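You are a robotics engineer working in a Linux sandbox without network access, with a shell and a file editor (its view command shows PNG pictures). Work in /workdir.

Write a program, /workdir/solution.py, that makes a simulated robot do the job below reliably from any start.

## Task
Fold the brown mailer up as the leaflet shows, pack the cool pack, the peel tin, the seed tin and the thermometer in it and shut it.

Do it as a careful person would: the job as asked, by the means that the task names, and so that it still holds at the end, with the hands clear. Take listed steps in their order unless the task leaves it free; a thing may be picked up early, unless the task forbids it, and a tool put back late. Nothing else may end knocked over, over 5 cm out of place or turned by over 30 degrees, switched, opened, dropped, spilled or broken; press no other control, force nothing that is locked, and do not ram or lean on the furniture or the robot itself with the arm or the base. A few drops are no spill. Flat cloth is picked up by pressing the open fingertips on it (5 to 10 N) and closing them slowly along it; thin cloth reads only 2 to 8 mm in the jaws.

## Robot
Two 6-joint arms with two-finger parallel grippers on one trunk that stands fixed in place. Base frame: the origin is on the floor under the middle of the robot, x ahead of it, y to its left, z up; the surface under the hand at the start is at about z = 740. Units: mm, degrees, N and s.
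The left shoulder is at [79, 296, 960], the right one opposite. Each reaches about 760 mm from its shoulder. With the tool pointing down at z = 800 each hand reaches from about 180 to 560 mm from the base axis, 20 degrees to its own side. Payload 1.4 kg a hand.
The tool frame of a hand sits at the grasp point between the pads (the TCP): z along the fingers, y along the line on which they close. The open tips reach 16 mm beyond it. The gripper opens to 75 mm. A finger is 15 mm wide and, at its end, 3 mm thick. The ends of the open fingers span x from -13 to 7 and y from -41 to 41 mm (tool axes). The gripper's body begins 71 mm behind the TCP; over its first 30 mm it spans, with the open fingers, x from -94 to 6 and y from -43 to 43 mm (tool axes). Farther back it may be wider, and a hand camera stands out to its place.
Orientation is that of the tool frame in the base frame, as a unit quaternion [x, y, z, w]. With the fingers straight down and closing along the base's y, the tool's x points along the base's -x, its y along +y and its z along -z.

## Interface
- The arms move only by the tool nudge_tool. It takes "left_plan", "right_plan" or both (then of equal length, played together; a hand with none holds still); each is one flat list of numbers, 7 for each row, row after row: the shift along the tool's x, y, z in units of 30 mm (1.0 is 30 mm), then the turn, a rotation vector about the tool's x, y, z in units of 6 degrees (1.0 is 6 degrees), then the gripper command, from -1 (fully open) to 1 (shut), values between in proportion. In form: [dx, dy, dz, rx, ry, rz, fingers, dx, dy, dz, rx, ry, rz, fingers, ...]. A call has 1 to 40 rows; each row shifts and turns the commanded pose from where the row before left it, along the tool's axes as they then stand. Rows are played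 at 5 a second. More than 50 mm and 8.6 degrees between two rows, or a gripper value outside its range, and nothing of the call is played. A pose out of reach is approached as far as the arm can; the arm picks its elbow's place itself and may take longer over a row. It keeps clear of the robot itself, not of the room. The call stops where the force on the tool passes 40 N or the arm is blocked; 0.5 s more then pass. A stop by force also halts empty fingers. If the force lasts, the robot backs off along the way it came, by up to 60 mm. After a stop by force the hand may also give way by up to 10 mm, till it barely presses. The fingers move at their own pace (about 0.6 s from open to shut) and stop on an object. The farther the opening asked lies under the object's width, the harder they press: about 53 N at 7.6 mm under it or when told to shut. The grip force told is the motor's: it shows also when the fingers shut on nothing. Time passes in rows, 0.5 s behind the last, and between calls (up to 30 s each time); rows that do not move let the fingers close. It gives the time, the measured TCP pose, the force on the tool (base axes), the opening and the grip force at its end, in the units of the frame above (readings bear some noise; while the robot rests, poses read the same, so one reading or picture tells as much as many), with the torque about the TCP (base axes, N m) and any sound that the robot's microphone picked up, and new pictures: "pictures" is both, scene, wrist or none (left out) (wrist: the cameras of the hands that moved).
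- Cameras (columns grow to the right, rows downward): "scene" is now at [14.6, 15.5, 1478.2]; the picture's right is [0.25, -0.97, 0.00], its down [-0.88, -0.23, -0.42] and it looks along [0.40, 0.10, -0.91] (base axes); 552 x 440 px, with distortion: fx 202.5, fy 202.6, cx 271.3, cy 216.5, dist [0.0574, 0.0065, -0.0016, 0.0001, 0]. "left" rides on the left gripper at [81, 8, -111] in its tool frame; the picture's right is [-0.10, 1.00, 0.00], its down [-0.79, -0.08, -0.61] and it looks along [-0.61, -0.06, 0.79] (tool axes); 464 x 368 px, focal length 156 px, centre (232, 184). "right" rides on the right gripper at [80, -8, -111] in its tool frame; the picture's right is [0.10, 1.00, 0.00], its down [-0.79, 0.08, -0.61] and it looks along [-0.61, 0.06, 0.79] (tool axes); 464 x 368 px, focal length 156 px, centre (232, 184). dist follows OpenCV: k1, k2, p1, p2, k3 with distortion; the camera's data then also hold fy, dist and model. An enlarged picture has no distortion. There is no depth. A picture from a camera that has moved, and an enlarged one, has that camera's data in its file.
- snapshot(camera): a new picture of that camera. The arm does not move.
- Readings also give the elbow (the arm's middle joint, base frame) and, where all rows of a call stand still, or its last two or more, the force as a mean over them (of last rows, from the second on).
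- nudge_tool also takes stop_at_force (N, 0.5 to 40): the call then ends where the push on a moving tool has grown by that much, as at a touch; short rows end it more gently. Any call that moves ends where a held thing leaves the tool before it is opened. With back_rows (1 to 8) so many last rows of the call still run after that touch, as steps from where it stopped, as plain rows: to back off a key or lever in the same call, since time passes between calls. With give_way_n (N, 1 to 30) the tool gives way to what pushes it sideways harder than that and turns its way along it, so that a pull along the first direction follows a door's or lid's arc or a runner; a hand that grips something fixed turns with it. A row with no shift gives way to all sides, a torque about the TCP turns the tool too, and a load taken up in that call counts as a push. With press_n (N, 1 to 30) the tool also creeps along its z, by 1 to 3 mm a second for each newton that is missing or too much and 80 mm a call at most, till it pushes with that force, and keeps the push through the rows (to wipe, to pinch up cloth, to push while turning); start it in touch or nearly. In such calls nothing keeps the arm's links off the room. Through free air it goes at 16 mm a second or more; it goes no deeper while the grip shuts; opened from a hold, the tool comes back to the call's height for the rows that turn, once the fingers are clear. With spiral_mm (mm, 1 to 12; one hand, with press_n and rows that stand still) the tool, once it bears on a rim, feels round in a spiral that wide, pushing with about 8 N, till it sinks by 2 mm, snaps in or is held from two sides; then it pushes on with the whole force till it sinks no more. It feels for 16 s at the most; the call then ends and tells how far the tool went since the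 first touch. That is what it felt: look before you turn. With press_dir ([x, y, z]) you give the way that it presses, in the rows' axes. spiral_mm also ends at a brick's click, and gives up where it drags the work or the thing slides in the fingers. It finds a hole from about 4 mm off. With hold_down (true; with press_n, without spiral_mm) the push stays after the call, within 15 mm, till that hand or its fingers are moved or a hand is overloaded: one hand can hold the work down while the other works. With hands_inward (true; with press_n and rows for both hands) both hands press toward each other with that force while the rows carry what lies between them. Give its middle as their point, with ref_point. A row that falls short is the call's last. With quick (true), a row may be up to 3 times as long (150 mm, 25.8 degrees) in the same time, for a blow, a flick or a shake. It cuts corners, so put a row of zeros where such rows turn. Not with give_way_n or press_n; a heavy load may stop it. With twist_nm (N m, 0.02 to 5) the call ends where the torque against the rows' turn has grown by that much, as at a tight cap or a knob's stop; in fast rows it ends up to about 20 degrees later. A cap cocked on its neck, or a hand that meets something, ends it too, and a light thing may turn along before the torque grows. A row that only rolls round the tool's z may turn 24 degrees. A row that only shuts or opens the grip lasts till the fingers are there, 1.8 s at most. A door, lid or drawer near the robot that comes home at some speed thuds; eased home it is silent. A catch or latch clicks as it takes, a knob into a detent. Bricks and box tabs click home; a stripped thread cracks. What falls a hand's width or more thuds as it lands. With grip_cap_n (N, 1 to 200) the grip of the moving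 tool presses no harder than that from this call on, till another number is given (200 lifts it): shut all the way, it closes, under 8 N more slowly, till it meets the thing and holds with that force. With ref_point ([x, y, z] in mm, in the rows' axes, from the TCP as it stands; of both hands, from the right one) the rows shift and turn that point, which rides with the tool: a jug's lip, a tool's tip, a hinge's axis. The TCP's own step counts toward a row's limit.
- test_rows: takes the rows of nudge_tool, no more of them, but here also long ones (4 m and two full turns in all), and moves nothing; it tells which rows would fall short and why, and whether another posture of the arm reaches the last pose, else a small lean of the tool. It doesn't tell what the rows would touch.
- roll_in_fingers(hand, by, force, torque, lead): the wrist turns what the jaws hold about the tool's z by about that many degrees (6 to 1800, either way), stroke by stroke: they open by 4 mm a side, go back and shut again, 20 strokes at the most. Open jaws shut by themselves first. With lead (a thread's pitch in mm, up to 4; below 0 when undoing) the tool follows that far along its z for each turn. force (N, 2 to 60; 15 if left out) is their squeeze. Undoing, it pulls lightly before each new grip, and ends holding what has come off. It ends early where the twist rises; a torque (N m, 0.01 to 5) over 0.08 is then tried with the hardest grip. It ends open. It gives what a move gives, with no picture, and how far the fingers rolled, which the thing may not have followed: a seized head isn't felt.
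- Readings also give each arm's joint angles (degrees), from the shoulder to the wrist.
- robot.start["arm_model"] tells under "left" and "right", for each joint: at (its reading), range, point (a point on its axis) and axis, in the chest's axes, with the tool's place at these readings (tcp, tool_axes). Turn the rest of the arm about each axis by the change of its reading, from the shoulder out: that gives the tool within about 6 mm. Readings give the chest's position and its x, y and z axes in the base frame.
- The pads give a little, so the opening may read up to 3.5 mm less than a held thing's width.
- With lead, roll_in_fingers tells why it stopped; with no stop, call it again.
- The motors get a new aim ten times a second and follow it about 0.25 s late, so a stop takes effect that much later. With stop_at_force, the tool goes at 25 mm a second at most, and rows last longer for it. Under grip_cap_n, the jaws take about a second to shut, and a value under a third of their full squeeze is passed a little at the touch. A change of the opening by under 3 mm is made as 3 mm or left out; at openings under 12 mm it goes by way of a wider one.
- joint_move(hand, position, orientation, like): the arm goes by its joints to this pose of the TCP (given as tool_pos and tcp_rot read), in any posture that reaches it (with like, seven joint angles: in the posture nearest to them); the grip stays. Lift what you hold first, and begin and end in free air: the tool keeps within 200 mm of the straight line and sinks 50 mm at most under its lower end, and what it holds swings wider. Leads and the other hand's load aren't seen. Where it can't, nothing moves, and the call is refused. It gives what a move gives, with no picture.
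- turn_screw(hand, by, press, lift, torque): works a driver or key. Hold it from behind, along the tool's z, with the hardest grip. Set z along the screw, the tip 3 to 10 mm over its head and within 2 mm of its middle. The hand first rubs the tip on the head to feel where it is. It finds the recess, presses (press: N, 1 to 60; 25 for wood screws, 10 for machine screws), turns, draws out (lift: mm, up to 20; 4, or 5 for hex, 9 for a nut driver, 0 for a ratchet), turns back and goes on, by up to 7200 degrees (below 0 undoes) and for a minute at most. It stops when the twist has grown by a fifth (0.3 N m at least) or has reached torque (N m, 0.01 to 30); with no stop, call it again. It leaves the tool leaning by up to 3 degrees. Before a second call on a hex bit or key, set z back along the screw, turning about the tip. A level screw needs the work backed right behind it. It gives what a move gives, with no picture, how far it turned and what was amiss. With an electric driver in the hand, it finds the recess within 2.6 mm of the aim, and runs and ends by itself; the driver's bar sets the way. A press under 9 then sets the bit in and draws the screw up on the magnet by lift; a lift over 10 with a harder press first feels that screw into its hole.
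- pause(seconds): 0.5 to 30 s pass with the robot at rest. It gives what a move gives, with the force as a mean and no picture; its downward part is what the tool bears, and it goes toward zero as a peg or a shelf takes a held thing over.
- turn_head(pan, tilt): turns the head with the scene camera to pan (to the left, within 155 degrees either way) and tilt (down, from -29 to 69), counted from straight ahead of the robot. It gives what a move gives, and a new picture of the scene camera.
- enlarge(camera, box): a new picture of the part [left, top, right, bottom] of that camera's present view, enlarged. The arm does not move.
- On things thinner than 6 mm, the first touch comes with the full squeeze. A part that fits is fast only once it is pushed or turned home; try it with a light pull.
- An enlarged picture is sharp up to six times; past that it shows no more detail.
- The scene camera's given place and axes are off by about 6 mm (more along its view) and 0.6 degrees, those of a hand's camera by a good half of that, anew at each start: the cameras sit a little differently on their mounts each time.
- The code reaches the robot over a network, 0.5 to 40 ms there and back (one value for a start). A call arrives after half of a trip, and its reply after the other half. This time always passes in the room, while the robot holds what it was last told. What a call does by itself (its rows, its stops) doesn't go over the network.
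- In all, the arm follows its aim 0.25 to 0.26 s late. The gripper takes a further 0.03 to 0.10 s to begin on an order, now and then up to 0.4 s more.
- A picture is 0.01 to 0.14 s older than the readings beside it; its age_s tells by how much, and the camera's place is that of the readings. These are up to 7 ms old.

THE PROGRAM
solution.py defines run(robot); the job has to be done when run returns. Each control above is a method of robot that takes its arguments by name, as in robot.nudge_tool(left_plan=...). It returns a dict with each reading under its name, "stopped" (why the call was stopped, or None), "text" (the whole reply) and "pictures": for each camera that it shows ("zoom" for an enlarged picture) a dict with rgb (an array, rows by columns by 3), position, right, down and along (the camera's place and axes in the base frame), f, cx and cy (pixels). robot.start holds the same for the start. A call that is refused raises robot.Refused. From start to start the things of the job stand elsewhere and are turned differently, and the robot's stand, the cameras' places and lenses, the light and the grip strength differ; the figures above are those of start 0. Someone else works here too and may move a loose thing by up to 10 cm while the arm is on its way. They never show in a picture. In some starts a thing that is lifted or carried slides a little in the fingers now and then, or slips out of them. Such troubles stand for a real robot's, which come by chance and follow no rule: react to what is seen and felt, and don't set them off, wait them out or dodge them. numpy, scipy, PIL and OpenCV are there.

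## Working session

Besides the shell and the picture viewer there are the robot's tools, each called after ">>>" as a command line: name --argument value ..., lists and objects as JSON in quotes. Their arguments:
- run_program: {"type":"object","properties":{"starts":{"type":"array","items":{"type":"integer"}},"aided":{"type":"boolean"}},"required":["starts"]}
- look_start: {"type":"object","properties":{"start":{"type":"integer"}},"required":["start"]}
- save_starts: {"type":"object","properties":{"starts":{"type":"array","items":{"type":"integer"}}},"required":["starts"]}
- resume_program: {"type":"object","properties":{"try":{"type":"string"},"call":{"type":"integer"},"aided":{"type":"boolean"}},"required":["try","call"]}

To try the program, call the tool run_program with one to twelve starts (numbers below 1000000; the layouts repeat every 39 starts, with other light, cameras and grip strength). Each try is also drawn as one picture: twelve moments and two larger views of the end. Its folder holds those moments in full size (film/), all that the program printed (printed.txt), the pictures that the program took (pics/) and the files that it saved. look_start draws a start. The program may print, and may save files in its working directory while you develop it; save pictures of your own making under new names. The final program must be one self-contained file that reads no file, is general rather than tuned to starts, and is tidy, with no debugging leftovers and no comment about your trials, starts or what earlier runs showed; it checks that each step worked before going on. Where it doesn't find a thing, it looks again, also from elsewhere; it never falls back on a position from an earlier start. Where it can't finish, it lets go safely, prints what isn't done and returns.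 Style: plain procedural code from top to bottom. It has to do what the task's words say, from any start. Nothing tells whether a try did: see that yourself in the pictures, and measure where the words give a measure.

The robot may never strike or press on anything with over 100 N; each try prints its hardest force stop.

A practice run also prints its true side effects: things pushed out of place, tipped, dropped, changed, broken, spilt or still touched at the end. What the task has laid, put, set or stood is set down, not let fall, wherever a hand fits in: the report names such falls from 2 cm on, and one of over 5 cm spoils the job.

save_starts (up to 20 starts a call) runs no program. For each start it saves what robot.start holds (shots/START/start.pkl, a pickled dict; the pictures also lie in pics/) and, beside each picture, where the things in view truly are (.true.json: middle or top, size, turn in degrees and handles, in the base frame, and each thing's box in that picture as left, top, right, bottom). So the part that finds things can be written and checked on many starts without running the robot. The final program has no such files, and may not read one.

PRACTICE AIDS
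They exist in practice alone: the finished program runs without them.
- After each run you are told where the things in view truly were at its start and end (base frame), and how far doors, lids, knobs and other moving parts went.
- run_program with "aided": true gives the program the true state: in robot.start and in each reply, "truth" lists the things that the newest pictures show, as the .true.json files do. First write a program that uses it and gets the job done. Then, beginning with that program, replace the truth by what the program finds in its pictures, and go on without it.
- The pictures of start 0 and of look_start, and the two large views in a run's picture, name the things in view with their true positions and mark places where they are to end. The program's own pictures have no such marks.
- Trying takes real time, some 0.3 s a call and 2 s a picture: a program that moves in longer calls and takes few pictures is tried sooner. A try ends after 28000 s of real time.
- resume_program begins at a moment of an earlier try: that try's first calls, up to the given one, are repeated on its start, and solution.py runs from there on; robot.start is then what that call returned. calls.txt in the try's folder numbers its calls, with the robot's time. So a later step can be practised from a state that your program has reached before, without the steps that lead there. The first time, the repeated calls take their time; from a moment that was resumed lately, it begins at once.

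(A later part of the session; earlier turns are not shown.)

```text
truly, parts that move: brown mailer left lid wing turns from 90 (shut) to 0 (open) degrees: 0 at the start, 0 to 160.4 on the way, 94.9 at the end; brown mailer left back ear turns from 90 (shut) to 0 (open) degrees: 0 at the start, -54.4 to 144.5 on the way, 89.5 at the end; brown mailer left inner wall turns from 90 (shut) to 0 (open) degrees: 0 at the start, -0.1 to 107.5 on the way, 86.1 at the end; brown mailer left wall top turns from 90 (shut) to 0 (open) degrees: 0 at the start, -0.5 to 99.4 on the way, 93.2 at the end; brown mailer left outer wall turns from 90 (shut) to 0 (open) degrees: -0 at the start, -0.5 to 90.5 on the way, 89.5 at the end; brown mailer lid turns from 90 (shut) to 0 (open) degrees: -0 at the start, -57.1 to 91.1 on the way, 91.1 at the end; brown mailer back wall turns from 90 (shut) to 0 (open) degrees: -0 at the start, -0.4 to 155.4 on the way, 91.3 at the end; brown mailer tuck flap turns from 90 (shut) to 0 (open) degrees: -0 at the start, -0 to 123.6 on the way, 88.5 at the end
The mailer is folded, packed and shut.

start 203: the program ran to its end; ended at 1071 s after 573 calls; force stops 1, the hardest at 40 N; side effects: none; picture: runs/128_start203/film.png
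truly, at the start (base frame, mm): brown mailer middle [372.0, -44.0, 741.0], turned 53.0 degrees; cool pack middle [285.0, 324.0, 749.0], turned 97.0 degrees; brown mailer inside top [369.0, -41.0, 743.0], turned 53.0 degrees; peel tin middle [517.0, 221.0, 749.0], turned 35.0 degrees; seed tin middle [269.0, -396.0, 749.0], turned 84.0 degrees; thermometer middle [405.0, -303.0, 748.0], turned -54.0 degrees; brown mailer left front ear middle [369.0, -186.0, 741.0], turned to -0.0 degrees (shut 90.0, open 0.0); brown mailer left outer wall middle [297.0, -141.0, 741.0], turned to -0.0 degrees (shut 90.0, open 0.0); brown mailer left wall top middle [278.0, -167.0, 741.0], turned to 0.0 degrees (shut 90.0, open 0.0); brown mailer left inner wall middle [258.0, -192.0, 741.0], turned to 0.0 degrees (shut 90.0, open 0.0); brown mailer front wall middle [439.0, -96.0, 741.0], turned to 0.0 degrees (shut 90.0, open 0.0); brown mailer left back ear middle [235.0, -84.0, 741.0], turned to 0.0 degrees (shut 90.0, open 0.0); brown mailer lid middle [237.0, 59.0, 741.0], turned to -0.0 degrees (shut 90.0, open 0.0); brown mailer back wall middle [304.0, 8.0, 741.0], turned to -0.0 degrees (shut 90.0, open 0.0); brown mailer right lid wing middle [299.0, 142.0, 741.0], turned to 0.0 degrees (shut 90.0, open 0.0); brown mailer tuck flap middle [174.0, 108.0, 741.0], turned to -0.0 degrees (shut 90.0, open 0.0)
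truly, at the end (base frame, mm): brown mailer middle [396.0, 5.0, 741.0], turned -90.0 degrees; brown mailer left wall top middle [395.0, 95.0, 799.0], turned to 93.0 degrees (shut 90.0, open 0.0); brown mailer left front ear middle [363.0, 95.0, 770.0], turned to 89.5 degrees (shut 90.0, open 0.0); brown mailer right wall top middle [396.0, -86.0, 799.0], turned to 91.4 degrees (shut 90.0, open 0.0); brown mailer right front ear middle [364.0, -86.0, 770.0], turned to 89.5 degrees (shut 90.0, open 0.0); brown mailer left outer wall middle [395.0, 98.0, 771.0], turned to 89.5 degrees (shut 90.0, open 0.0); brown mailer right outer wall middle [396.0, -89.0, 771.0], turned to 89.5 degrees (shut 90.0, open 0.0); brown mailer left inner wall middle [395.0, 91.0, 771.0], turned to 86.3 degrees (shut 90.0, open 0.0); brown mailer left lid wing middle [396.0, 85.0, 776.0], turned to 95.0 degrees (shut 90.0, open 0.0); brown mailer right inner wall middle [396.0, -82.0, 771.0], turned to 87.9 degrees (shut 90.0, open 0.0); brown mailer right lid wing middle [396.0, -75.0, 776.0], turned to 95.7 degrees (shut 90.0, open 0.0); brown mailer front wall middle [339.0, 5.0, 770.0], turned to 89.1 degrees (shut 90.0, open 0.0); brown mailer tuck flap middle [342.0, 5.0, 769.0], turned to 88.5 degrees (shut 90.0, open 0.0); brown mailer lid middle [396.0, 5.0, 797.0], turned to 91.1 degrees (shut 90.0, open 0.0); brown mailer back wall middle [452.0, 5.0, 771.0], turned to 91.3 degrees (shut 90.0, open 0.0)
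truly, parts that move: brown mailer left front ear turns from 90 (shut) to 0 (open) degrees: -0 at the start, -42.5 to 148 on the way, 89.5 at the end; brown mailer left outer wall turns from 90 (shut) to 0 (open) degrees: -0 at the start, -0.2 to 90.5 on the way, 89.5 at the end; brown mailer left wall top turns from 90 (shut) to 0 (open) degrees: 0 at the start, -1.3 to 99.3 on the way, 93 at the end; brown mailer left inner wall turns from 90 (shut) to 0 (open) degrees: 0 at the start, 0 to 110.6 on the way, 86.3 at the end; brown mailer front wall turns from 90 (shut) to 0 (open) degrees: 0 at the start, 0 to 150.4 on the way, 89.1 at the end; brown mailer left back ear turns from 90 (shut) to 0 (open) degrees: 0 at the start, -63.1 to 143 on the way, 89.5 at the end; brown mailer lid turns from 90 (shut) to 0 (open) degrees: -0 at the start, -59.9 to 91.1 on the way, 91.1 at the end; brown mailer back wall turns from 90 (shut) to 0 (open) degrees: -0 at the start, -0 to 157.8 on the way, 91.3 at the end
The mailer is folded, packed and shut.
```

View /workdir/runs/128_start231/film.png

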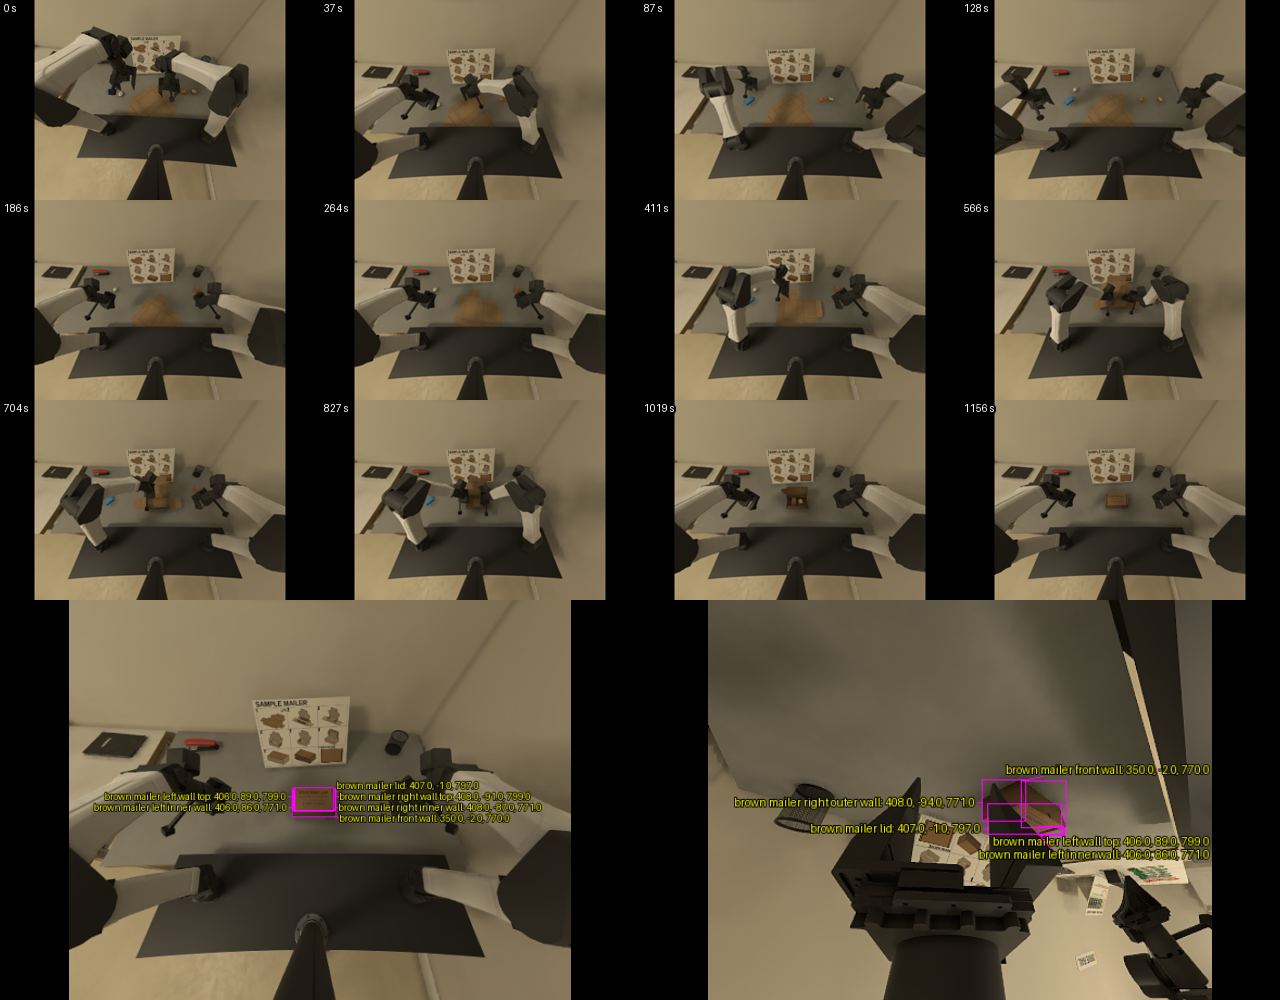

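```bash
cd /workdir; ls runs/128_start231 runs/128_start231/film; ls runs/128_start231/pics | wc -l; ls runs/128_start231/pics | tail -30; tail -5 runs/128_start231/calls.txt | cut -c1-250; cat mont.py
```

```text
runs/128_start231:
calls.txt
film
film.png
pics
printed.txt
solution.py

runs/128_start231/film:
00_0s.png
01_37s.png
02_87s.png
03_128s.png
04_186s.png
05_264s.png
06_411s.png
07_566s.png
08_704s.png
09_827s.png
10_1019s.png
11_1156s.png
262
593_zoom.json
593_zoom.png
594_zoom.json
594_zoom.png
596_right.json
596_right.png
598_right.json
598_right.png
604_right.json
604_right.png
611_zoom.json
611_zoom.png
612_zoom.json
612_zoom.png
619_zoom.json
619_zoom.png
632_zoom.json
632_zoom.png
639_zoom.json
639_zoom.png
651_zoom.json
651_zoom.png
664_zoom.json
664_zoom.png
666_left.json
666_left.png
692_zoom.json
692_zoom.png
694_left.json
694_left.png
634 1142.9 s enlarge
635 1149.2 s nudge_tool
636 1149.2 s snapshot
637 1155.2 s nudge_tool
638 1155.9 s joint_move
import sys,cv2,numpy as np
# usage: mont.py out cols scale [r] files...
out=sys.argv[1];cols=int(sys.argv[2]);sc=float(sys.argv[3]);fs=sys.argv[4:]
rot=False
if fs[0]=='r': rot=True;fs=fs[1:]
ims=[]
for f in fs:
    im=cv2.imread(f)
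    if rot: im=im[::-1,::-1].copy()
    im=cv2.resize(im,None,fx=sc,fy=sc,interpolation=cv2.INTER_AREA if sc<1 else cv2.INTER_CUBIC)
    cv2.putText(im,f.split('/')[-1][:-4],(3,14),0,0.5,(0,255,255),1)
    ims.append(im)
h=max(i.shape[0] for i in ims);w=max(i.shape[1] for i in ims)
rows=(len(ims)+cols-1)//cols
M=np.zeros((rows*h,cols*w,3),np.uint8)
for k,i in enumerate(ims): M[k//cols*h:k//cols*h+i.shape[0],k%cols*w:k%cols*w+i.shape[1]]=i
cv2.imwrite(out,M)
```

```bash
cd /workdir && cat > tmp/inside.py <<'E'
import sys,glob,cv2,numpy as np
run=sys.argv[1]; back=int(sys.argv[2]) if len(sys.argv)>2 else 3
tiles=[]
for d in sorted(glob.glob(f'/workdir/runs/{run}_start*')):
    z=sorted(glob.glob(d+'/pics/*_zoom.png'))
    row=[]
    for f in (z[-back],z[-1]):
        im=cv2.imread(f); h,w=im.shape[:2]
        im=im[int(h*.2):int(h*.8),int(w*.25):int(w*.75)]
        im=cv2.resize(im,(260,250),interpolation=cv2.INTER_CUBIC)
        im=np.clip(im*(120/np.percentile(im,80)),0,255).astype(np.uint8)
        cv2.putText(im,d.split('start')[-1]+' '+f.split('/')[-1][:3],(3,14),0,.5,(0,255,255),1)
        row.append(im)
    tiles.append(np.hstack(row))
while len(tiles)%3: tiles.append(np.zeros_like(tiles[0]))
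cv2.imwrite('/workdir/tmp/inside.png',np.vstack([np.hstack(tiles[i:i+3]) for i in range(0,len(tiles),3)]))
E
python3 tmp/inside.py 128 5
```

```text
(no output)
```

View /workdir/tmp/inside.png

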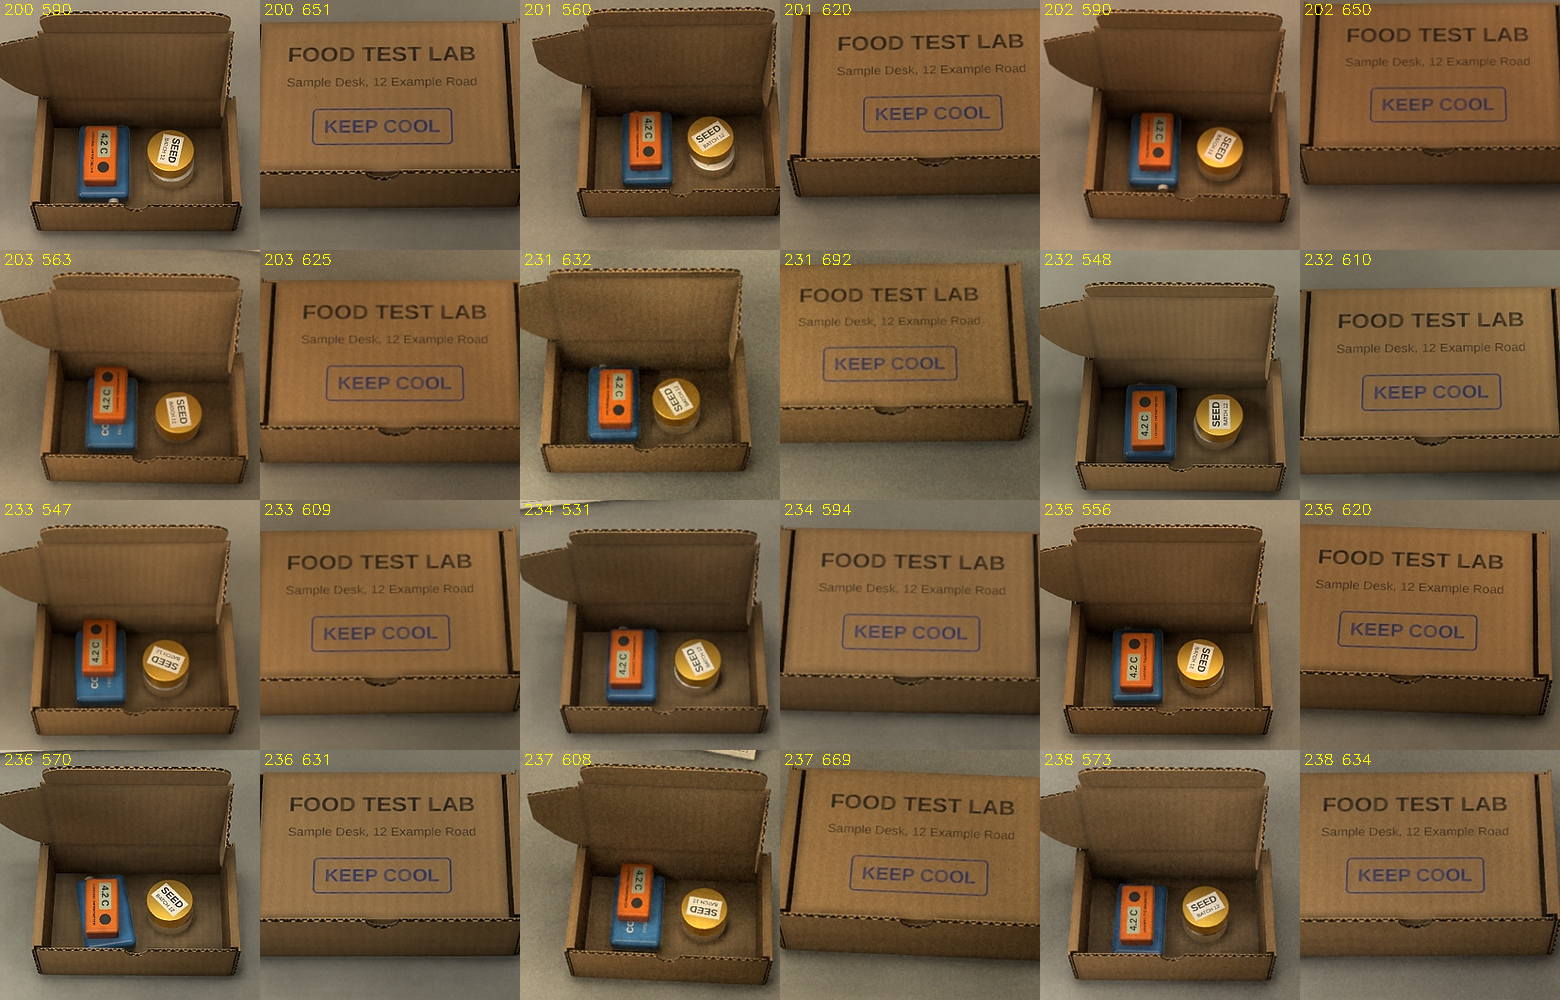

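>>> run_program --starts '[204,206,207,208,209,210,211,212,213,214,215,217]' --aided false

```text
start 204: the program ran to its end; ended at 1035 s after 561 calls; force stops 0; side effects: none; picture: runs/129_start204/film.png
truly, at the start (base frame, mm): brown mailer middle [407.0, 2.0, 741.0], turned -135.0 degrees; cool pack middle [350.0, 171.0, 749.0], turned 14.0 degrees; brown mailer inside top [410.0, -1.0, 743.0], turned -135.0 degrees; peel tin middle [471.0, 295.0, 749.0], turned 148.0 degrees; seed tin middle [491.0, -374.0, 749.0], turned -12.0 degrees; thermometer middle [368.0, -455.0, 748.0], turned -128.0 degrees; brown mailer front wall middle [347.0, 63.0, 741.0], turned to 0.0 degrees (shut 90.0, open 0.0); brown mailer right front ear middle [267.0, -19.0, 741.0], turned to -0.0 degrees (shut 90.0, open 0.0); brown mailer right inner wall middle [275.0, -129.0, 741.0], turned to 0.0 degrees (shut 90.0, open 0.0); brown mailer right wall top middle [297.0, -107.0, 741.0], turned to 0.0 degrees (shut 90.0, open 0.0); brown mailer right outer wall middle [320.0, -84.0, 741.0], turned to -0.0 degrees (shut 90.0, open 0.0); brown mailer right back ear middle [385.0, -138.0, 741.0], turned to 0.0 degrees (shut 90.0, open 0.0); brown mailer left front ear middle [430.0, 143.0, 741.0], turned to -0.0 degrees (shut 90.0, open 0.0); brown mailer right lid wing middle [454.0, -192.0, 741.0], turned to 0.0 degrees (shut 90.0, open 0.0); brown mailer left outer wall middle [494.0, 88.0, 741.0], turned to -0.0 degrees (shut 90.0, open 0.0); brown mailer back wall middle [468.0, -59.0, 741.0], turned to -0.0 degrees (shut 90.0, open 0.0)
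truly, at the end (base frame, mm): brown mailer middle [422.0, 6.0, 741.0], turned -95.0 degrees; brown mailer left front ear middle [398.0, 98.0, 770.0], turned to 89.5 degrees (shut 90.0, open 0.0); brown mailer right wall top middle [414.0, -84.0, 800.0], turned to 84.2 degrees (shut 90.0, open 0.0); brown mailer left wall top middle [430.0, 95.0, 799.0], turned to 92.7 degrees (shut 90.0, open 0.0); brown mailer right front ear middle [382.0, -81.0, 770.0], turned to 89.5 degrees (shut 90.0, open 0.0); brown mailer right outer wall middle [414.0, -88.0, 771.0], turned to 89.5 degrees (shut 90.0, open 0.0); brown mailer left outer wall middle [431.0, 99.0, 771.0], turned to 89.5 degrees (shut 90.0, open 0.0); brown mailer right inner wall middle [414.0, -81.0, 772.0], turned to 95.1 degrees (shut 90.0, open 0.0); brown mailer left inner wall middle [430.0, 92.0, 771.0], turned to 86.5 degrees (shut 90.0, open 0.0); brown mailer left lid wing middle [430.0, 85.0, 776.0], turned to 94.6 degrees (shut 90.0, open 0.0); brown mailer right lid wing middle [415.0, -74.0, 776.0], turned to 96.8 degrees (shut 90.0, open 0.0); brown mailer front wall middle [365.0, 11.0, 770.0], turned to 89.1 degrees (shut 90.0, open 0.0); brown mailer tuck flap middle [368.0, 10.0, 769.0], turned to 88.5 degrees (shut 90.0, open 0.0); brown mailer lid middle [422.0, 5.0, 797.0], turned to 91.1 degrees (shut 90.0, open 0.0); brown mailer back wall middle [478.0, 1.0, 771.0], turned to 91.3 degrees (shut 90.0, open 0.0)
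truly, parts that move: brown mailer front wall turns from 90 (shut) to 0 (open) degrees: 0 at the start, 0 to 150.5 on the way, 89.1 at the end; brown mailer right front ear turns from 90 (shut) to 0 (open) degrees: -0 at the start, -43.1 to 142.9 on the way, 89.5 at the end; brown mailer right inner wall turns from 90 (shut) to 0 (open) degrees: 0 at the start, -0.1 to 111.9 on the way, 95.1 at the end; brown mailer right wall top turns from 90 (shut) to 0 (open) degrees: 0 at the start, -0.5 to 97.7 on the way, 84.2 at the end; brown mailer right outer wall turns from 90 (shut) to 0 (open) degrees: -0 at the start, -0.2 to 90.4 on the way, 89.5 at the end; brown mailer right back ear turns from 90 (shut) to 0 (open) degrees: 0 at the start, -54.4 to 145 on the way, 89.5 at the end; brown mailer left front ear turns from 90 (shut) to 0 (open) degrees: -0 at the start, -43.1 to 148.1 on the way, 89.5 at the end; brown mailer right lid wing turns from 90 (shut) to 0 (open) degrees: 0 at the start, -0.1 to 163.6 on the way, 96.8 at the end
The mailer is folded, packed and shut.

start 206: the program ran to its end; ended at 1039 s after 577 calls; force stops 0; side effects: none; picture: runs/129_start206/film.png
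truly, at the start (base frame, mm): brown mailer middle [382.0, 4.0, 741.0], turned -70.0 degrees; cool pack middle [315.0, 328.0, 749.0], turned -150.0 degrees; brown mailer inside top [385.0, 6.0, 743.0], turned -70.0 degrees; peel tin middle [612.0, 290.0, 749.0], turned -12.0 degrees; seed tin middle [579.0, -187.0, 749.0], turned 126.0 degrees; thermometer middle [280.0, -203.0, 748.0], turned 164.0 degrees; brown mailer right front ear middle [341.0, -132.0, 741.0], turned to -0.0 degrees (shut 90.0, open 0.0); brown mailer front wall middle [301.0, -25.0, 741.0], turned to 0.0 degrees (shut 90.0, open 0.0); brown mailer right outer wall middle [423.0, -111.0, 741.0], turned to -0.0 degrees (shut 90.0, open 0.0); brown mailer right wall top middle [434.0, -141.0, 741.0], turned to 0.0 degrees (shut 90.0, open 0.0); brown mailer right inner wall middle [445.0, -171.0, 741.0], turned to 0.0 degrees (shut 90.0, open 0.0); brown mailer left inner wall middle [318.0, 180.0, 741.0], turned to 0.0 degrees (shut 90.0, open 0.0); brown mailer left wall top middle [329.0, 150.0, 741.0], turned to 0.0 degrees (shut 90.0, open 0.0); brown mailer left outer wall middle [340.0, 119.0, 741.0], turned to -0.0 degrees (shut 90.0, open 0.0); brown mailer left front ear middle [263.0, 84.0, 741.0], turned to -0.0 degrees (shut 90.0, open 0.0); brown mailer left back ear middle [422.0, 141.0, 741.0], turned to 0.0 degrees (shut 90.0, open 0.0)
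truly, at the end (base frame, mm): brown mailer middle [400.0, -1.0, 741.0], turned -91.0 degrees; brown mailer left wall top middle [401.0, 89.0, 799.0], turned to 92.8 degrees (shut 90.0, open 0.0); brown mailer left front ear middle [369.0, 90.0, 770.0], turned to 89.5 degrees (shut 90.0, open 0.0); brown mailer right wall top middle [399.0, -91.0, 799.0], turned to 91.6 degrees (shut 90.0, open 0.0); brown mailer right front ear middle [367.0, -91.0, 770.0], turned to 89.5 degrees (shut 90.0, open 0.0); brown mailer left outer wall middle [401.0, 93.0, 771.0], turned to 89.5 degrees (shut 90.0, open 0.0); brown mailer left inner wall middle [401.0, 85.0, 771.0], turned to 86.5 degrees (shut 90.0, open 0.0); brown mailer right outer wall middle [399.0, -94.0, 771.0], turned to 89.5 degrees (shut 90.0, open 0.0); brown mailer left lid wing middle [401.0, 79.0, 776.0], turned to 94.8 degrees (shut 90.0, open 0.0); brown mailer right inner wall middle [399.0, -87.0, 771.0], turned to 87.7 degrees (shut 90.0, open 0.0); brown mailer right lid wing middle [400.0, -81.0, 776.0], turned to 95.1 degrees (shut 90.0, open 0.0); brown mailer front wall middle [343.0, 0.0, 770.0], turned to 89.1 degrees (shut 90.0, open 0.0); brown mailer tuck flap middle [346.0, 0.0, 769.0], turned to 88.4 degrees (shut 90.0, open 0.0); brown mailer lid middle [401.0, -1.0, 797.0], turned to 91.1 degrees (shut 90.0, open 0.0); brown mailer back wall middle [456.0, -2.0, 771.0], turned to 91.3 degrees (shut 90.0, open 0.0)
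truly, parts that move: brown mailer right front ear turns from 90 (shut) to 0 (open) degrees: -0 at the start, -42.3 to 145 on the way, 89.5 at the end; brown mailer front wall turns from 90 (shut) to 0 (open) degrees: 0 at the start, -0.1 to 150.3 on the way, 89.1 at the end; brown mailer right outer wall turns from 90 (shut) to 0 (open) degrees: -0 at the start, -0.2 to 90.4 on the way, 89.5 at the end; brown mailer right wall top turns from 90 (shut) to 0 (open) degrees: 0 at the start, -0.4 to 93.9 on the way, 91.6 at the end; brown mailer right inner wall turns from 90 (shut) to 0 (open) degrees: 0 at the start, 0 to 111.5 on the way, 87.7 at the end; brown mailer left inner wall turns from 90 (shut) to 0 (open) degrees: 0 at the start, -0.1 to 108.4 on the way, 86.5 at the end; brown mailer left wall top turns from 90 (shut) to 0 (open) degrees: 0 at the start, -0.4 to 99.4 on the way, 92.8 at the end; brown mailer left outer wall turns from 90 (shut) to 0 (open) degrees: -0 at the start, -0.1 to 90.5 on the way, 89.5 at the end
The mailer is folded, packed and shut.

start 207: the program ran to its end; ended at 184 s after 153 calls; force stops 0; side effects: none; picture: runs/129_start207/film.png
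truly, at the start (base frame, mm): brown mailer middle [412.0, 41.0, 741.0], turned -83.0 degrees; cool pack middle [376.0, 435.0, 749.0], turned 27.0 degrees; brown mailer inside top [416.0, 41.0, 743.0], turned -83.0 degrees; peel tin middle [421.0, 339.0, 749.0], turned -118.0 degrees; seed tin middle [645.0, -131.0, 749.0], turned -58.0 degrees; thermometer middle [468.0, -254.0, 748.0], turned 27.0 degrees; brown mailer left front ear middle [314.0, 144.0, 741.0], turned to -0.0 degrees (shut 90.0, open 0.0); brown mailer left outer wall middle [396.0, 162.0, 741.0], turned to -0.0 degrees (shut 90.0, open 0.0); brown mailer left wall top middle [392.0, 194.0, 741.0], turned to 0.0 degrees (shut 90.0, open 0.0); brown mailer left inner wall middle [388.0, 226.0, 741.0], turned to 0.0 degrees (shut 90.0, open 0.0); brown mailer front wall middle [328.0, 30.0, 741.0], turned to 0.0 degrees (shut 90.0, open 0.0); brown mailer left back ear middle [481.0, 165.0, 741.0], turned to 0.0 degrees (shut 90.0, open 0.0); brown mailer back wall middle [497.0, 52.0, 741.0], turned to -0.0 degrees (shut 90.0, open 0.0); brown mailer right front ear middle [343.0, -84.0, 741.0], turned to -0.0 degrees (shut 90.0, open 0.0); brown mailer right outer wall middle [428.0, -81.0, 741.0], turned to -0.0 degrees (shut 90.0, open 0.0); brown mailer left lid wing middle [568.0, 165.0, 741.0], turned to 0.0 degrees (shut 90.0, open 0.0)
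truly, at the end (base frame, mm): brown mailer middle [412.0, 41.0, 741.0], turned -83.0 degrees; cool pack middle [376.0, 435.0, 749.0], turned 27.0 degrees; brown mailer inside top [416.0, 41.0, 743.0], turned -83.0 degrees; peel tin middle [503.0, 398.0, 749.0], turned -118.0 degrees; seed tin middle [687.0, -65.0, 749.0], turned -57.0 degrees; thermometer middle [419.0, -400.0, 748.0], turned 0.0 degrees; brown mailer left inner wall middle [388.0, 226.0, 741.0], turned to 0.0 degrees (shut 90.0, open 0.0); brown mailer left wall top middle [392.0, 194.0, 741.0], turned to 0.0 degrees (shut 90.0, open 0.0); brown mailer left front ear middle [314.0, 144.0, 741.0], turned to -0.0 degrees (shut 90.0, open 0.0); brown mailer left outer wall middle [396.0, 162.0, 741.0], turned to -0.0 degrees (shut 90.0, open 0.0); brown mailer right inner wall middle [436.0, -144.0, 741.0], turned to 0.0 degrees (shut 90.0, open 0.0); brown mailer right front ear middle [343.0, -84.0, 741.0], turned to -0.0 degrees (shut 90.0, open 0.0); brown mailer left back ear middle [481.0, 165.0, 741.0], turned to 0.0 degrees (shut 90.0, open 0.0); brown mailer right wall top middle [432.0, -113.0, 741.0], turned to 0.0 degrees (shut 90.0, open 0.0); brown mailer right outer wall middle [428.0, -81.0, 741.0], turned to -0.0 degrees (shut 90.0, open 0.0); brown mailer front wall middle [328.0, 30.0, 741.0], turned to 0.0 degrees (shut 90.0, open 0.0)
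truly, parts that move: brown mailer left front ear turns from 90 (shut) to 0 (open) degrees: -0 at the start, -0 to -0 on the way, -0 at the end; brown mailer left outer wall turns from 90 (shut) to 0 (open) degrees: -0 at the start, -0 to -0 on the way, -0 at the end; brown mailer left wall top turns from 90 (shut) to 0 (open) degrees: 0 at the start, 0 to 0 on the way, 0 at the end; brown mailer left inner wall turns from 90 (shut) to 0 (open) degrees: 0 at the start, 0 to 0 on the way, 0 at the end; brown mailer front wall turns from 90 (shut) to 0 (open) degrees: 0 at the start, 0 to 0 on the way, 0 at the end; brown mailer left back ear turns from 90 (shut) to 0 (open) degrees: 0 at the start, 0 to 0 on the way, 0 at the end; brown mailer back wall turns from 90 (shut) to 0 (open) degrees: -0 at the start, -0 to -0 on the way, -0 at the end; brown mailer right front ear turns from 90 (shut) to 0 (open) degrees: -0 at the start, -0 to -0 on the way, -0 at the end
Gave up at the seed tin is out of reach. Not done: laying it out, the front and back walls, the right ears, the left ears, the right side wall, the left side wall, packing, shutting the mailer

start 208: the program ran to its end; ended at 1092 s after 617 calls; force stops 0; side effects: none; picture: runs/129_start208/film.png
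truly, at the start (base frame, mm): brown mailer middle [472.0, -59.0, 741.0], turned -77.0 degrees; cool pack middle [552.0, 259.0, 749.0], turned -160.0 degrees; brown mailer inside top [476.0, -58.0, 743.0], turned -77.0 degrees; peel tin middle [692.0, 362.0, 749.0], turned -152.0 degrees; seed tin middle [466.0, -368.0, 749.0], turned 3.0 degrees; thermometer middle [380.0, -319.0, 748.0], turned 174.0 degrees; brown mailer right front ear middle [415.0, -189.0, 741.0], turned to -0.0 degrees (shut 90.0, open 0.0); brown mailer front wall middle [389.0, -77.0, 741.0], turned to 0.0 degrees (shut 90.0, open 0.0); brown mailer right outer wall middle [499.0, -178.0, 741.0], turned to -0.0 degrees (shut 90.0, open 0.0); brown mailer left front ear middle [365.0, 35.0, 741.0], turned to -0.0 degrees (shut 90.0, open 0.0); brown mailer right wall top middle [506.0, -210.0, 741.0], turned to 0.0 degrees (shut 90.0, open 0.0); brown mailer right inner wall middle [513.0, -241.0, 741.0], turned to 0.0 degrees (shut 90.0, open 0.0); brown mailer left outer wall middle [445.0, 61.0, 741.0], turned to -0.0 degrees (shut 90.0, open 0.0); brown mailer right back ear middle [579.0, -152.0, 741.0], turned to 0.0 degrees (shut 90.0, open 0.0); brown mailer back wall middle [556.0, -40.0, 741.0], turned to -0.0 degrees (shut 90.0, open 0.0); brown mailer left wall top middle [438.0, 92.0, 741.0], turned to 0.0 degrees (shut 90.0, open 0.0)
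truly, at the end (base frame, mm): brown mailer middle [403.0, 2.0, 741.0], turned -88.0 degrees; brown mailer right wall top middle [407.0, -89.0, 799.0], turned to 91.4 degrees (shut 90.0, open 0.0); brown mailer right front ear middle [375.0, -90.0, 770.0], turned to 89.5 degrees (shut 90.0, open 0.0); brown mailer left wall top middle [400.0, 92.0, 799.0], turned to 92.7 degrees (shut 90.0, open 0.0); brown mailer left front ear middle [368.0, 90.0, 770.0], turned to 89.5 degrees (shut 90.0, open 0.0); brown mailer right outer wall middle [407.0, -92.0, 771.0], turned to 89.5 degrees (shut 90.0, open 0.0); brown mailer left outer wall middle [400.0, 95.0, 771.0], turned to 89.5 degrees (shut 90.0, open 0.0); brown mailer right inner wall middle [407.0, -85.0, 771.0], turned to 87.9 degrees (shut 90.0, open 0.0); brown mailer left inner wall middle [400.0, 88.0, 771.0], turned to 86.6 degrees (shut 90.0, open 0.0); brown mailer right lid wing middle [407.0, -78.0, 776.0], turned to 95.1 degrees (shut 90.0, open 0.0); brown mailer left lid wing middle [400.0, 81.0, 776.0], turned to 96.5 degrees (shut 90.0, open 0.0); brown mailer front wall middle [346.0, -1.0, 770.0], turned to 89.1 degrees (shut 90.0, open 0.0); brown mailer tuck flap middle [349.0, -1.0, 769.0], turned to 88.4 degrees (shut 90.0, open 0.0); brown mailer lid middle [404.0, 2.0, 797.0], turned to 91.1 degrees (shut 90.0, open 0.0); brown mailer back wall middle [459.0, 4.0, 771.0], turned to 91.3 degrees (shut 90.0, open 0.0)
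truly, parts that move: brown mailer right front ear turns from 90 (shut) to 0 (open) degrees: -0 at the start, -28.8 to 144.5 on the way, 89.5 at the end; brown mailer front wall turns from 90 (shut) to 0 (open) degrees: 0 at the start, 0 to 147.2 on the way, 89.1 at the end; brown mailer right outer wall turns from 90 (shut) to 0 (open) degrees: -0 at the start, -0.2 to 90.4 on the way, 89.5 at the end; brown mailer left front ear turns from 90 (shut) to 0 (open) degrees: -0 at the start, -28.8 to 147.2 on the way, 89.5 at the end; brown mailer right wall top turns from 90 (shut) to 0 (open) degrees: 0 at the start, -0.9 to 93.8 on the way, 91.4 at the end; brown mailer right inner wall turns from 90 (shut) to 0 (open) degrees: 0 at the start, 0 to 111.4 on the way, 87.9 at the end; brown mailer left outer wall turns from 90 (shut) to 0 (open) degrees: -0 at the start, -0.6 to 90.4 on the way, 89.5 at the end; brown mailer right back ear turns from 90 (shut) to 0 (open) degrees: 0 at the start, -70.2 to 140.9 on the way, 89.5 at the end
The mailer is folded, packed and shut.

start 209: the program ran to its end; ended at 1077 s after 597 calls; force stops 0; side effects: none; picture: runs/129_start209/film.png
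truly, at the start (base frame, mm): brown mailer middle [485.0, -81.0, 741.0], turned 143.0 degrees; cool pack middle [591.0, 151.0, 749.0], turned 30.0 degrees; brown mailer inside top [482.0, -84.0, 743.0], turned 143.0 degrees; peel tin middle [426.0, 287.0, 749.0], turned 79.0 degrees; seed tin middle [353.0, -461.0, 749.0], turned -169.0 degrees; thermometer middle [672.0, -282.0, 748.0], turned 36.0 degrees; brown mailer right inner wall middle [336.0, 32.0, 741.0], turned to 0.0 degrees (shut 90.0, open 0.0); brown mailer tuck flap middle [334.0, -280.0, 741.0], turned to -0.0 degrees (shut 90.0, open 0.0); brown mailer lid middle [382.0, -216.0, 741.0], turned to -0.0 degrees (shut 90.0, open 0.0); brown mailer right lid wing middle [300.0, -154.0, 741.0], turned to 0.0 degrees (shut 90.0, open 0.0); brown mailer right wall top middle [361.0, 13.0, 741.0], turned to 0.0 degrees (shut 90.0, open 0.0); brown mailer right outer wall middle [387.0, -7.0, 741.0], turned to -0.0 degrees (shut 90.0, open 0.0); brown mailer right front ear middle [444.0, 56.0, 741.0], turned to -0.0 degrees (shut 90.0, open 0.0); brown mailer back wall middle [433.0, -149.0, 741.0], turned to -0.0 degrees (shut 90.0, open 0.0); brown mailer right back ear middle [342.0, -78.0, 741.0], turned to 0.0 degrees (shut 90.0, open 0.0); brown mailer left lid wing middle [464.0, -279.0, 741.0], turned to 0.0 degrees (shut 90.0, open 0.0)
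truly, at the end (base frame, mm): brown mailer middle [416.0, 4.0, 741.0], turned -92.0 degrees; brown mailer left front ear middle [387.0, 96.0, 770.0], turned to 89.5 degrees (shut 90.0, open 0.0); brown mailer left wall top middle [419.0, 95.0, 799.0], turned to 92.9 degrees (shut 90.0, open 0.0); brown mailer left outer wall middle [419.0, 98.0, 771.0], turned to 89.5 degrees (shut 90.0, open 0.0); brown mailer right wall top middle [413.0, -86.0, 799.0], turned to 91.9 degrees (shut 90.0, open 0.0); brown mailer right front ear middle [381.0, -84.0, 770.0], turned to 89.5 degrees (shut 90.0, open 0.0); brown mailer left inner wall middle [419.0, 91.0, 771.0], turned to 86.4 degrees (shut 90.0, open 0.0); brown mailer left lid wing middle [419.0, 84.0, 776.0], turned to 95.4 degrees (shut 90.0, open 0.0); brown mailer right outer wall middle [412.0, -89.0, 771.0], turned to 89.5 degrees (shut 90.0, open 0.0); brown mailer right inner wall middle [413.0, -82.0, 771.0], turned to 87.4 degrees (shut 90.0, open 0.0); brown mailer right lid wing middle [413.0, -75.0, 776.0], turned to 96.3 degrees (shut 90.0, open 0.0); brown mailer front wall middle [359.0, 7.0, 770.0], turned to 89.1 degrees (shut 90.0, open 0.0); brown mailer tuck flap middle [362.0, 6.0, 769.0], turned to 88.5 degrees (shut 90.0, open 0.0); brown mailer lid middle [416.0, 4.0, 797.0], turned to 91.1 degrees (shut 90.0, open 0.0); brown mailer back wall middle [472.0, 2.0, 771.0], turned to 91.3 degrees (shut 90.0, open 0.0)
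truly, parts that move: brown mailer right inner wall turns from 90 (shut) to 0 (open) degrees: 0 at the start, 0 to 103.3 on the way, 87.4 at the end; brown mailer tuck flap turns from 90 (shut) to 0 (open) degrees: -0 at the start, -0.1 to 125 on the way, 88.5 at the end; brown mailer lid turns from 90 (shut) to 0 (open) degrees: -0 at the start, -62.4 to 91.1 on the way, 91.1 at the end; brown mailer right lid wing turns from 90 (shut) to 0 (open) degrees: 0 at the start, 0 to 162.7 on the way, 96.3 at the end; brown mailer right wall top turns from 90 (shut) to 0 (open) degrees: 0 at the start, -1.3 to 97.2 on the way, 91.9 at the end; brown mailer right outer wall turns from 90 (shut) to 0 (open) degrees: -0 at the start, -0.7 to 90.4 on the way, 89.5 at the end; brown mailer right front ear turns from 90 (shut) to 0 (open) degrees: -0 at the start, -43.9 to 145.6 on the way, 89.5 at the end; brown mailer back wall turns from 90 (shut) to 0 (open) degrees: -0 at the start, -0.1 to 159.1 on the way, 91.3 at the end
The mailer is folded, packed and shut.

start 210: the program ran to its end; ended at 1042 s after 577 calls; force stops 0; side effects: none; picture: runs/129_start210/film.png
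truly, at the start (base frame, mm): brown mailer middle [456.0, 115.0, 741.0], turned 116.0 degrees; cool pack middle [410.0, 356.0, 749.0], turned -10.0 degrees; brown mailer inside top [452.0, 113.0, 743.0], turned 116.0 degrees; peel tin middle [275.0, 334.0, 749.0], turned -105.0 degrees; seed tin middle [351.0, -181.0, 749.0], turned 133.0 degrees; thermometer middle [508.0, -223.0, 748.0], turned -115.0 degrees; brown mailer right back ear middle [330.0, 182.0, 741.0], turned to 0.0 degrees (shut 90.0, open 0.0); brown mailer right outer wall middle [403.0, 225.0, 741.0], turned to -0.0 degrees (shut 90.0, open 0.0); brown mailer right wall top middle [389.0, 254.0, 741.0], turned to 0.0 degrees (shut 90.0, open 0.0); brown mailer right inner wall middle [375.0, 283.0, 741.0], turned to 0.0 degrees (shut 90.0, open 0.0); brown mailer right lid wing middle [258.0, 134.0, 741.0], turned to 0.0 degrees (shut 90.0, open 0.0); brown mailer back wall middle [379.0, 78.0, 741.0], turned to -0.0 degrees (shut 90.0, open 0.0); brown mailer tuck flap middle [231.0, 6.0, 741.0], turned to -0.0 degrees (shut 90.0, open 0.0); brown mailer left lid wing middle [347.0, -52.0, 741.0], turned to 0.0 degrees (shut 90.0, open 0.0); brown mailer lid middle [303.0, 41.0, 741.0], turned to -0.0 degrees (shut 90.0, open 0.0); brown mailer right front ear middle [482.0, 255.0, 741.0], turned to -0.0 degrees (shut 90.0, open 0.0)
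truly, at the end (base frame, mm): brown mailer middle [401.0, -1.0, 741.0], turned -89.0 degrees; brown mailer left wall top middle [399.0, 89.0, 799.0], turned to 93.1 degrees (shut 90.0, open 0.0); brown mailer left front ear middle [367.0, 88.0, 770.0], turned to 89.5 degrees (shut 90.0, open 0.0); brown mailer right wall top middle [403.0, -91.0, 799.0], turned to 91.6 degrees (shut 90.0, open 0.0); brown mailer right front ear middle [371.0, -92.0, 770.0], turned to 89.5 degrees (shut 90.0, open 0.0); brown mailer left outer wall middle [399.0, 92.0, 771.0], turned to 89.5 degrees (shut 90.0, open 0.0); brown mailer right outer wall middle [403.0, -95.0, 771.0], turned to 89.5 degrees (shut 90.0, open 0.0); brown mailer left inner wall middle [399.0, 85.0, 771.0], turned to 86.2 degrees (shut 90.0, open 0.0); brown mailer left lid wing middle [399.0, 79.0, 776.0], turned to 95.7 degrees (shut 90.0, open 0.0); brown mailer right inner wall middle [403.0, -88.0, 771.0], turned to 87.7 degrees (shut 90.0, open 0.0); brown mailer right lid wing middle [403.0, -81.0, 776.0], turned to 96.0 degrees (shut 90.0, open 0.0); brown mailer front wall middle [344.0, -2.0, 770.0], turned to 89.1 degrees (shut 90.0, open 0.0); brown mailer tuck flap middle [347.0, -2.0, 769.0], turned to 88.4 degrees (shut 90.0, open 0.0); brown mailer lid middle [401.0, -1.0, 797.0], turned to 91.1 degrees (shut 90.0, open 0.0); brown mailer back wall middle [457.0, 0.0, 771.0], turned to 91.3 degrees (shut 90.0, open 0.0)
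truly, parts that move: brown mailer right back ear turns from 90 (shut) to 0 (open) degrees: 0 at the start, -54.1 to 143.2 on the way, 89.5 at the end; brown mailer right outer wall turns from 90 (shut) to 0 (open) degrees: -0 at the start, -0.1 to 90.4 on the way, 89.5 at the end; brown mailer right wall top turns from 90 (shut) to 0 (open) degrees: 0 at the start, -0.5 to 96.5 on the way, 91.6 at the end; brown mailer right inner wall turns from 90 (shut) to 0 (open) degrees: 0 at the start, -0.2 to 111.4 on the way, 87.7 at the end; brown mailer right lid wing turns from 90 (shut) to 0 (open) degrees: 0 at the start, 0 to 162.3 on the way, 96 at the end; brown mailer back wall turns from 90 (shut) to 0 (open) degrees: -0 at the start, -0.1 to 155.1 on the way, 91.3 at the end; brown mailer tuck flap turns from 90 (shut) to 0 (open) degrees: -0 at the start, -0 to 129.5 on the way, 88.4 at the end; brown mailer left lid wing turns from 90 (shut) to 0 (open) degrees: 0 at the start, -8.1 to 161.7 on the way, 95.7 at the end
The mailer is folded, packed and shut.

start 211: the program ran to its end; ended at 995 s after 546 calls; force stops 0; side effects: none; picture: runs/129_start211/film.png
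truly, at the start (base frame, mm): brown mailer middle [311.0, 61.0, 741.0], turned -9.0 degrees; cool pack middle [257.0, 406.0, 749.0], turned 79.0 degrees; brown mailer inside top [312.0, 65.0, 743.0], turned -9.0 degrees; peel tin middle [392.0, 409.0, 749.0], turned 61.0 degrees; seed tin middle [265.0, -302.0, 749.0], turned -75.0 degrees; thermometer middle [327.0, -138.0, 748.0], turned -161.0 degrees; brown mailer front wall middle [299.0, -24.0, 741.0], turned to 0.0 degrees (shut 90.0, open 0.0); brown mailer lid middle [336.0, 228.0, 741.0], turned to -0.0 degrees (shut 90.0, open 0.0); brown mailer tuck flap middle [348.0, 308.0, 741.0], turned to -0.0 degrees (shut 90.0, open 0.0); brown mailer left lid wing middle [234.0, 244.0, 741.0], turned to 0.0 degrees (shut 90.0, open 0.0); brown mailer left front ear middle [185.0, -6.0, 741.0], turned to -0.0 degrees (shut 90.0, open 0.0); brown mailer back wall middle [324.0, 145.0, 741.0], turned to -0.0 degrees (shut 90.0, open 0.0); brown mailer left back ear middle [210.0, 161.0, 741.0], turned to 0.0 degrees (shut 90.0, open 0.0); brown mailer right lid wing middle [439.0, 214.0, 741.0], turned to 0.0 degrees (shut 90.0, open 0.0); brown mailer right front ear middle [412.0, -40.0, 741.0], turned to -0.0 degrees (shut 90.0, open 0.0); brown mailer left outer wall middle [190.0, 79.0, 741.0], turned to -0.0 degrees (shut 90.0, open 0.0)
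truly, at the end (base frame, mm): brown mailer middle [403.0, 5.0, 741.0], turned -90.0 degrees; cool pack middle [415.0, 36.0, 752.0], turned -1.0 degrees; brown mailer inside top [407.0, 5.0, 743.0], turned -90.0 degrees; peel tin middle [410.0, -28.0, 752.0], turned 61.0 degrees; seed tin middle [410.0, -27.0, 770.0], turned -151.0 degrees; thermometer middle [412.0, 38.0, 769.0], turned 180.0 degrees; brown mailer left wall top middle [403.0, 95.0, 799.0], turned to 92.1 degrees (shut 90.0, open 0.0); brown mailer right wall top middle [403.0, -86.0, 800.0], turned to 88.4 degrees (shut 90.0, open 0.0); brown mailer left lid wing middle [435.0, 85.0, 854.0], turned to 94.9 degrees (shut 90.0, open 0.0); brown mailer right lid wing middle [435.0, -76.0, 854.0], turned to 95.0 degrees (shut 90.0, open 0.0); brown mailer left outer wall middle [403.0, 98.0, 771.0], turned to 89.5 degrees (shut 90.0, open 0.0); brown mailer right outer wall middle [403.0, -89.0, 771.0], turned to 89.5 degrees (shut 90.0, open 0.0); brown mailer left inner wall middle [403.0, 91.0, 771.0], turned to 87.2 degrees (shut 90.0, open 0.0); brown mailer right inner wall middle [403.0, -82.0, 771.0], turned to 90.9 degrees (shut 90.0, open 0.0); brown mailer front wall middle [346.0, 5.0, 770.0], turned to 89.7 degrees (shut 90.0, open 0.0); brown mailer tuck flap middle [443.0, 5.0, 932.0], turned to 22.7 degrees (shut 90.0, open 0.0)
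truly, parts that move: brown mailer front wall turns from 90 (shut) to 0 (open) degrees: 0 at the start, -0.2 to 149.4 on the way, 89.7 at the end; brown mailer lid turns from 90 (shut) to 0 (open) degrees: -0 at the start, -55.2 to 14.1 on the way, 2.6 at the end; brown mailer tuck flap turns from 90 (shut) to 0 (open) degrees: -0 at the start, -0 to 45.1 on the way, 22.7 at the end; brown mailer left lid wing turns from 90 (shut) to 0 (open) degrees: 0 at the start, 0 to 159.3 on the way, 94.9 at the end; brown mailer left front ear turns from 90 (shut) to 0 (open) degrees: -0 at the start, -38.8 to 146.4 on the way, 89.5 at the end; brown mailer back wall turns from 90 (shut) to 0 (open) degrees: -0 at the start, -0.4 to 154.2 on the way, 90.1 at the end; brown mailer left back ear turns from 90 (shut) to 0 (open) degrees: 0 at the start, -50.9 to 144.4 on the way, 89.5 at the end; brown mailer right lid wing turns from 90 (shut) to 0 (open) degrees: 0 at the start, -6.2 to 160.8 on the way, 95 at the end
Gave up at folding the tuck flap. Not done: shutting the mailer

start 212: the program ran to its end; ended at 1029 s after 554 calls; force stops 1, the hardest at 40 N; side effects: none; picture: runs/129_start212/film.png
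truly, at the start (base frame, mm): brown mailer middle [403.0, 22.0, 741.0], turned -63.0 degrees; cool pack middle [422.0, 327.0, 749.0], turned -160.0 degrees; brown mailer inside top [406.0, 24.0, 743.0], turned -63.0 degrees; peel tin middle [566.0, 306.0, 749.0], turned 51.0 degrees; seed tin middle [600.0, -388.0, 749.0], turned -100.0 degrees; thermometer middle [510.0, -399.0, 748.0], turned 86.0 degrees; brown mailer right front ear middle [379.0, -118.0, 741.0], turned to -0.0 degrees (shut 90.0, open 0.0); brown mailer left wall top middle [333.0, 160.0, 741.0], turned to 0.0 degrees (shut 90.0, open 0.0); brown mailer left inner wall middle [319.0, 189.0, 741.0], turned to 0.0 degrees (shut 90.0, open 0.0); brown mailer left outer wall middle [348.0, 132.0, 741.0], turned to -0.0 degrees (shut 90.0, open 0.0); brown mailer left front ear middle [276.0, 87.0, 741.0], turned to -0.0 degrees (shut 90.0, open 0.0); brown mailer front wall middle [326.0, -16.0, 741.0], turned to 0.0 degrees (shut 90.0, open 0.0); brown mailer left back ear middle [426.0, 163.0, 741.0], turned to 0.0 degrees (shut 90.0, open 0.0); brown mailer right outer wall middle [458.0, -87.0, 741.0], turned to -0.0 degrees (shut 90.0, open 0.0); brown mailer right wall top middle [472.0, -116.0, 741.0], turned to 0.0 degrees (shut 90.0, open 0.0); brown mailer right inner wall middle [486.0, -145.0, 741.0], turned to 0.0 degrees (shut 90.0, open 0.0)
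truly, at the end (base frame, mm): brown mailer middle [404.0, 12.0, 741.0], turned -87.0 degrees; brown mailer left wall top middle [398.0, 102.0, 799.0], turned to 92.8 degrees (shut 90.0, open 0.0); brown mailer left front ear middle [366.0, 100.0, 770.0], turned to 89.5 degrees (shut 90.0, open 0.0); brown mailer left outer wall middle [398.0, 105.0, 771.0], turned to 89.5 degrees (shut 90.0, open 0.0); brown mailer left inner wall middle [399.0, 98.0, 771.0], turned to 86.5 degrees (shut 90.0, open 0.0); brown mailer right wall top middle [409.0, -78.0, 799.0], turned to 91.7 degrees (shut 90.0, open 0.0); brown mailer right front ear middle [377.0, -80.0, 770.0], turned to 89.5 degrees (shut 90.0, open 0.0); brown mailer left lid wing middle [399.0, 93.0, 776.0], turned to 92.3 degrees (shut 90.0, open 0.0); brown mailer right outer wall middle [409.0, -82.0, 771.0], turned to 89.5 degrees (shut 90.0, open 0.0); brown mailer right inner wall middle [409.0, -75.0, 771.0], turned to 87.6 degrees (shut 90.0, open 0.0); brown mailer right lid wing middle [409.0, -68.0, 776.0], turned to 94.6 degrees (shut 90.0, open 0.0); brown mailer front wall middle [347.0, 8.0, 770.0], turned to 89.1 degrees (shut 90.0, open 0.0); brown mailer tuck flap middle [350.0, 8.0, 769.0], turned to 88.5 degrees (shut 90.0, open 0.0); brown mailer lid middle [404.0, 12.0, 797.0], turned to 91.1 degrees (shut 90.0, open 0.0); brown mailer back wall middle [459.0, 15.0, 771.0], turned to 91.3 degrees (shut 90.0, open 0.0)
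truly, parts that move: brown mailer right front ear turns from 90 (shut) to 0 (open) degrees: -0 at the start, -27.9 to 144.5 on the way, 89.5 at the end; brown mailer left wall top turns from 90 (shut) to 0 (open) degrees: 0 at the start, -1.3 to 99.3 on the way, 92.8 at the end; brown mailer left inner wall turns from 90 (shut) to 0 (open) degrees: 0 at the start, -0.1 to 109.5 on the way, 86.5 at the end; brown mailer left outer wall turns from 90 (shut) to 0 (open) degrees: -0 at the start, -0.2 to 90.5 on the way, 89.5 at the end; brown mailer left front ear turns from 90 (shut) to 0 (open) degrees: -0 at the start, -27.9 to 147.4 on the way, 89.5 at the end; brown mailer front wall turns from 90 (shut) to 0 (open) degrees: 0 at the start, -0.1 to 146.7 on the way, 89.1 at the end; brown mailer left back ear turns from 90 (shut) to 0 (open) degrees: 0 at the start, -50.6 to 144.6 on the way, 89.5 at the end; brown mailer right outer wall turns from 90 (shut) to 0 (open) degrees: -0 at the start, -0.2 to 90.6 on the way, 89.5 at the end
The mailer is folded, packed and shut.

start 213: the program ran to its end; ended at 1041 s after 572 calls; force stops 0; side effects: none; picture: runs/129_start213/film.png
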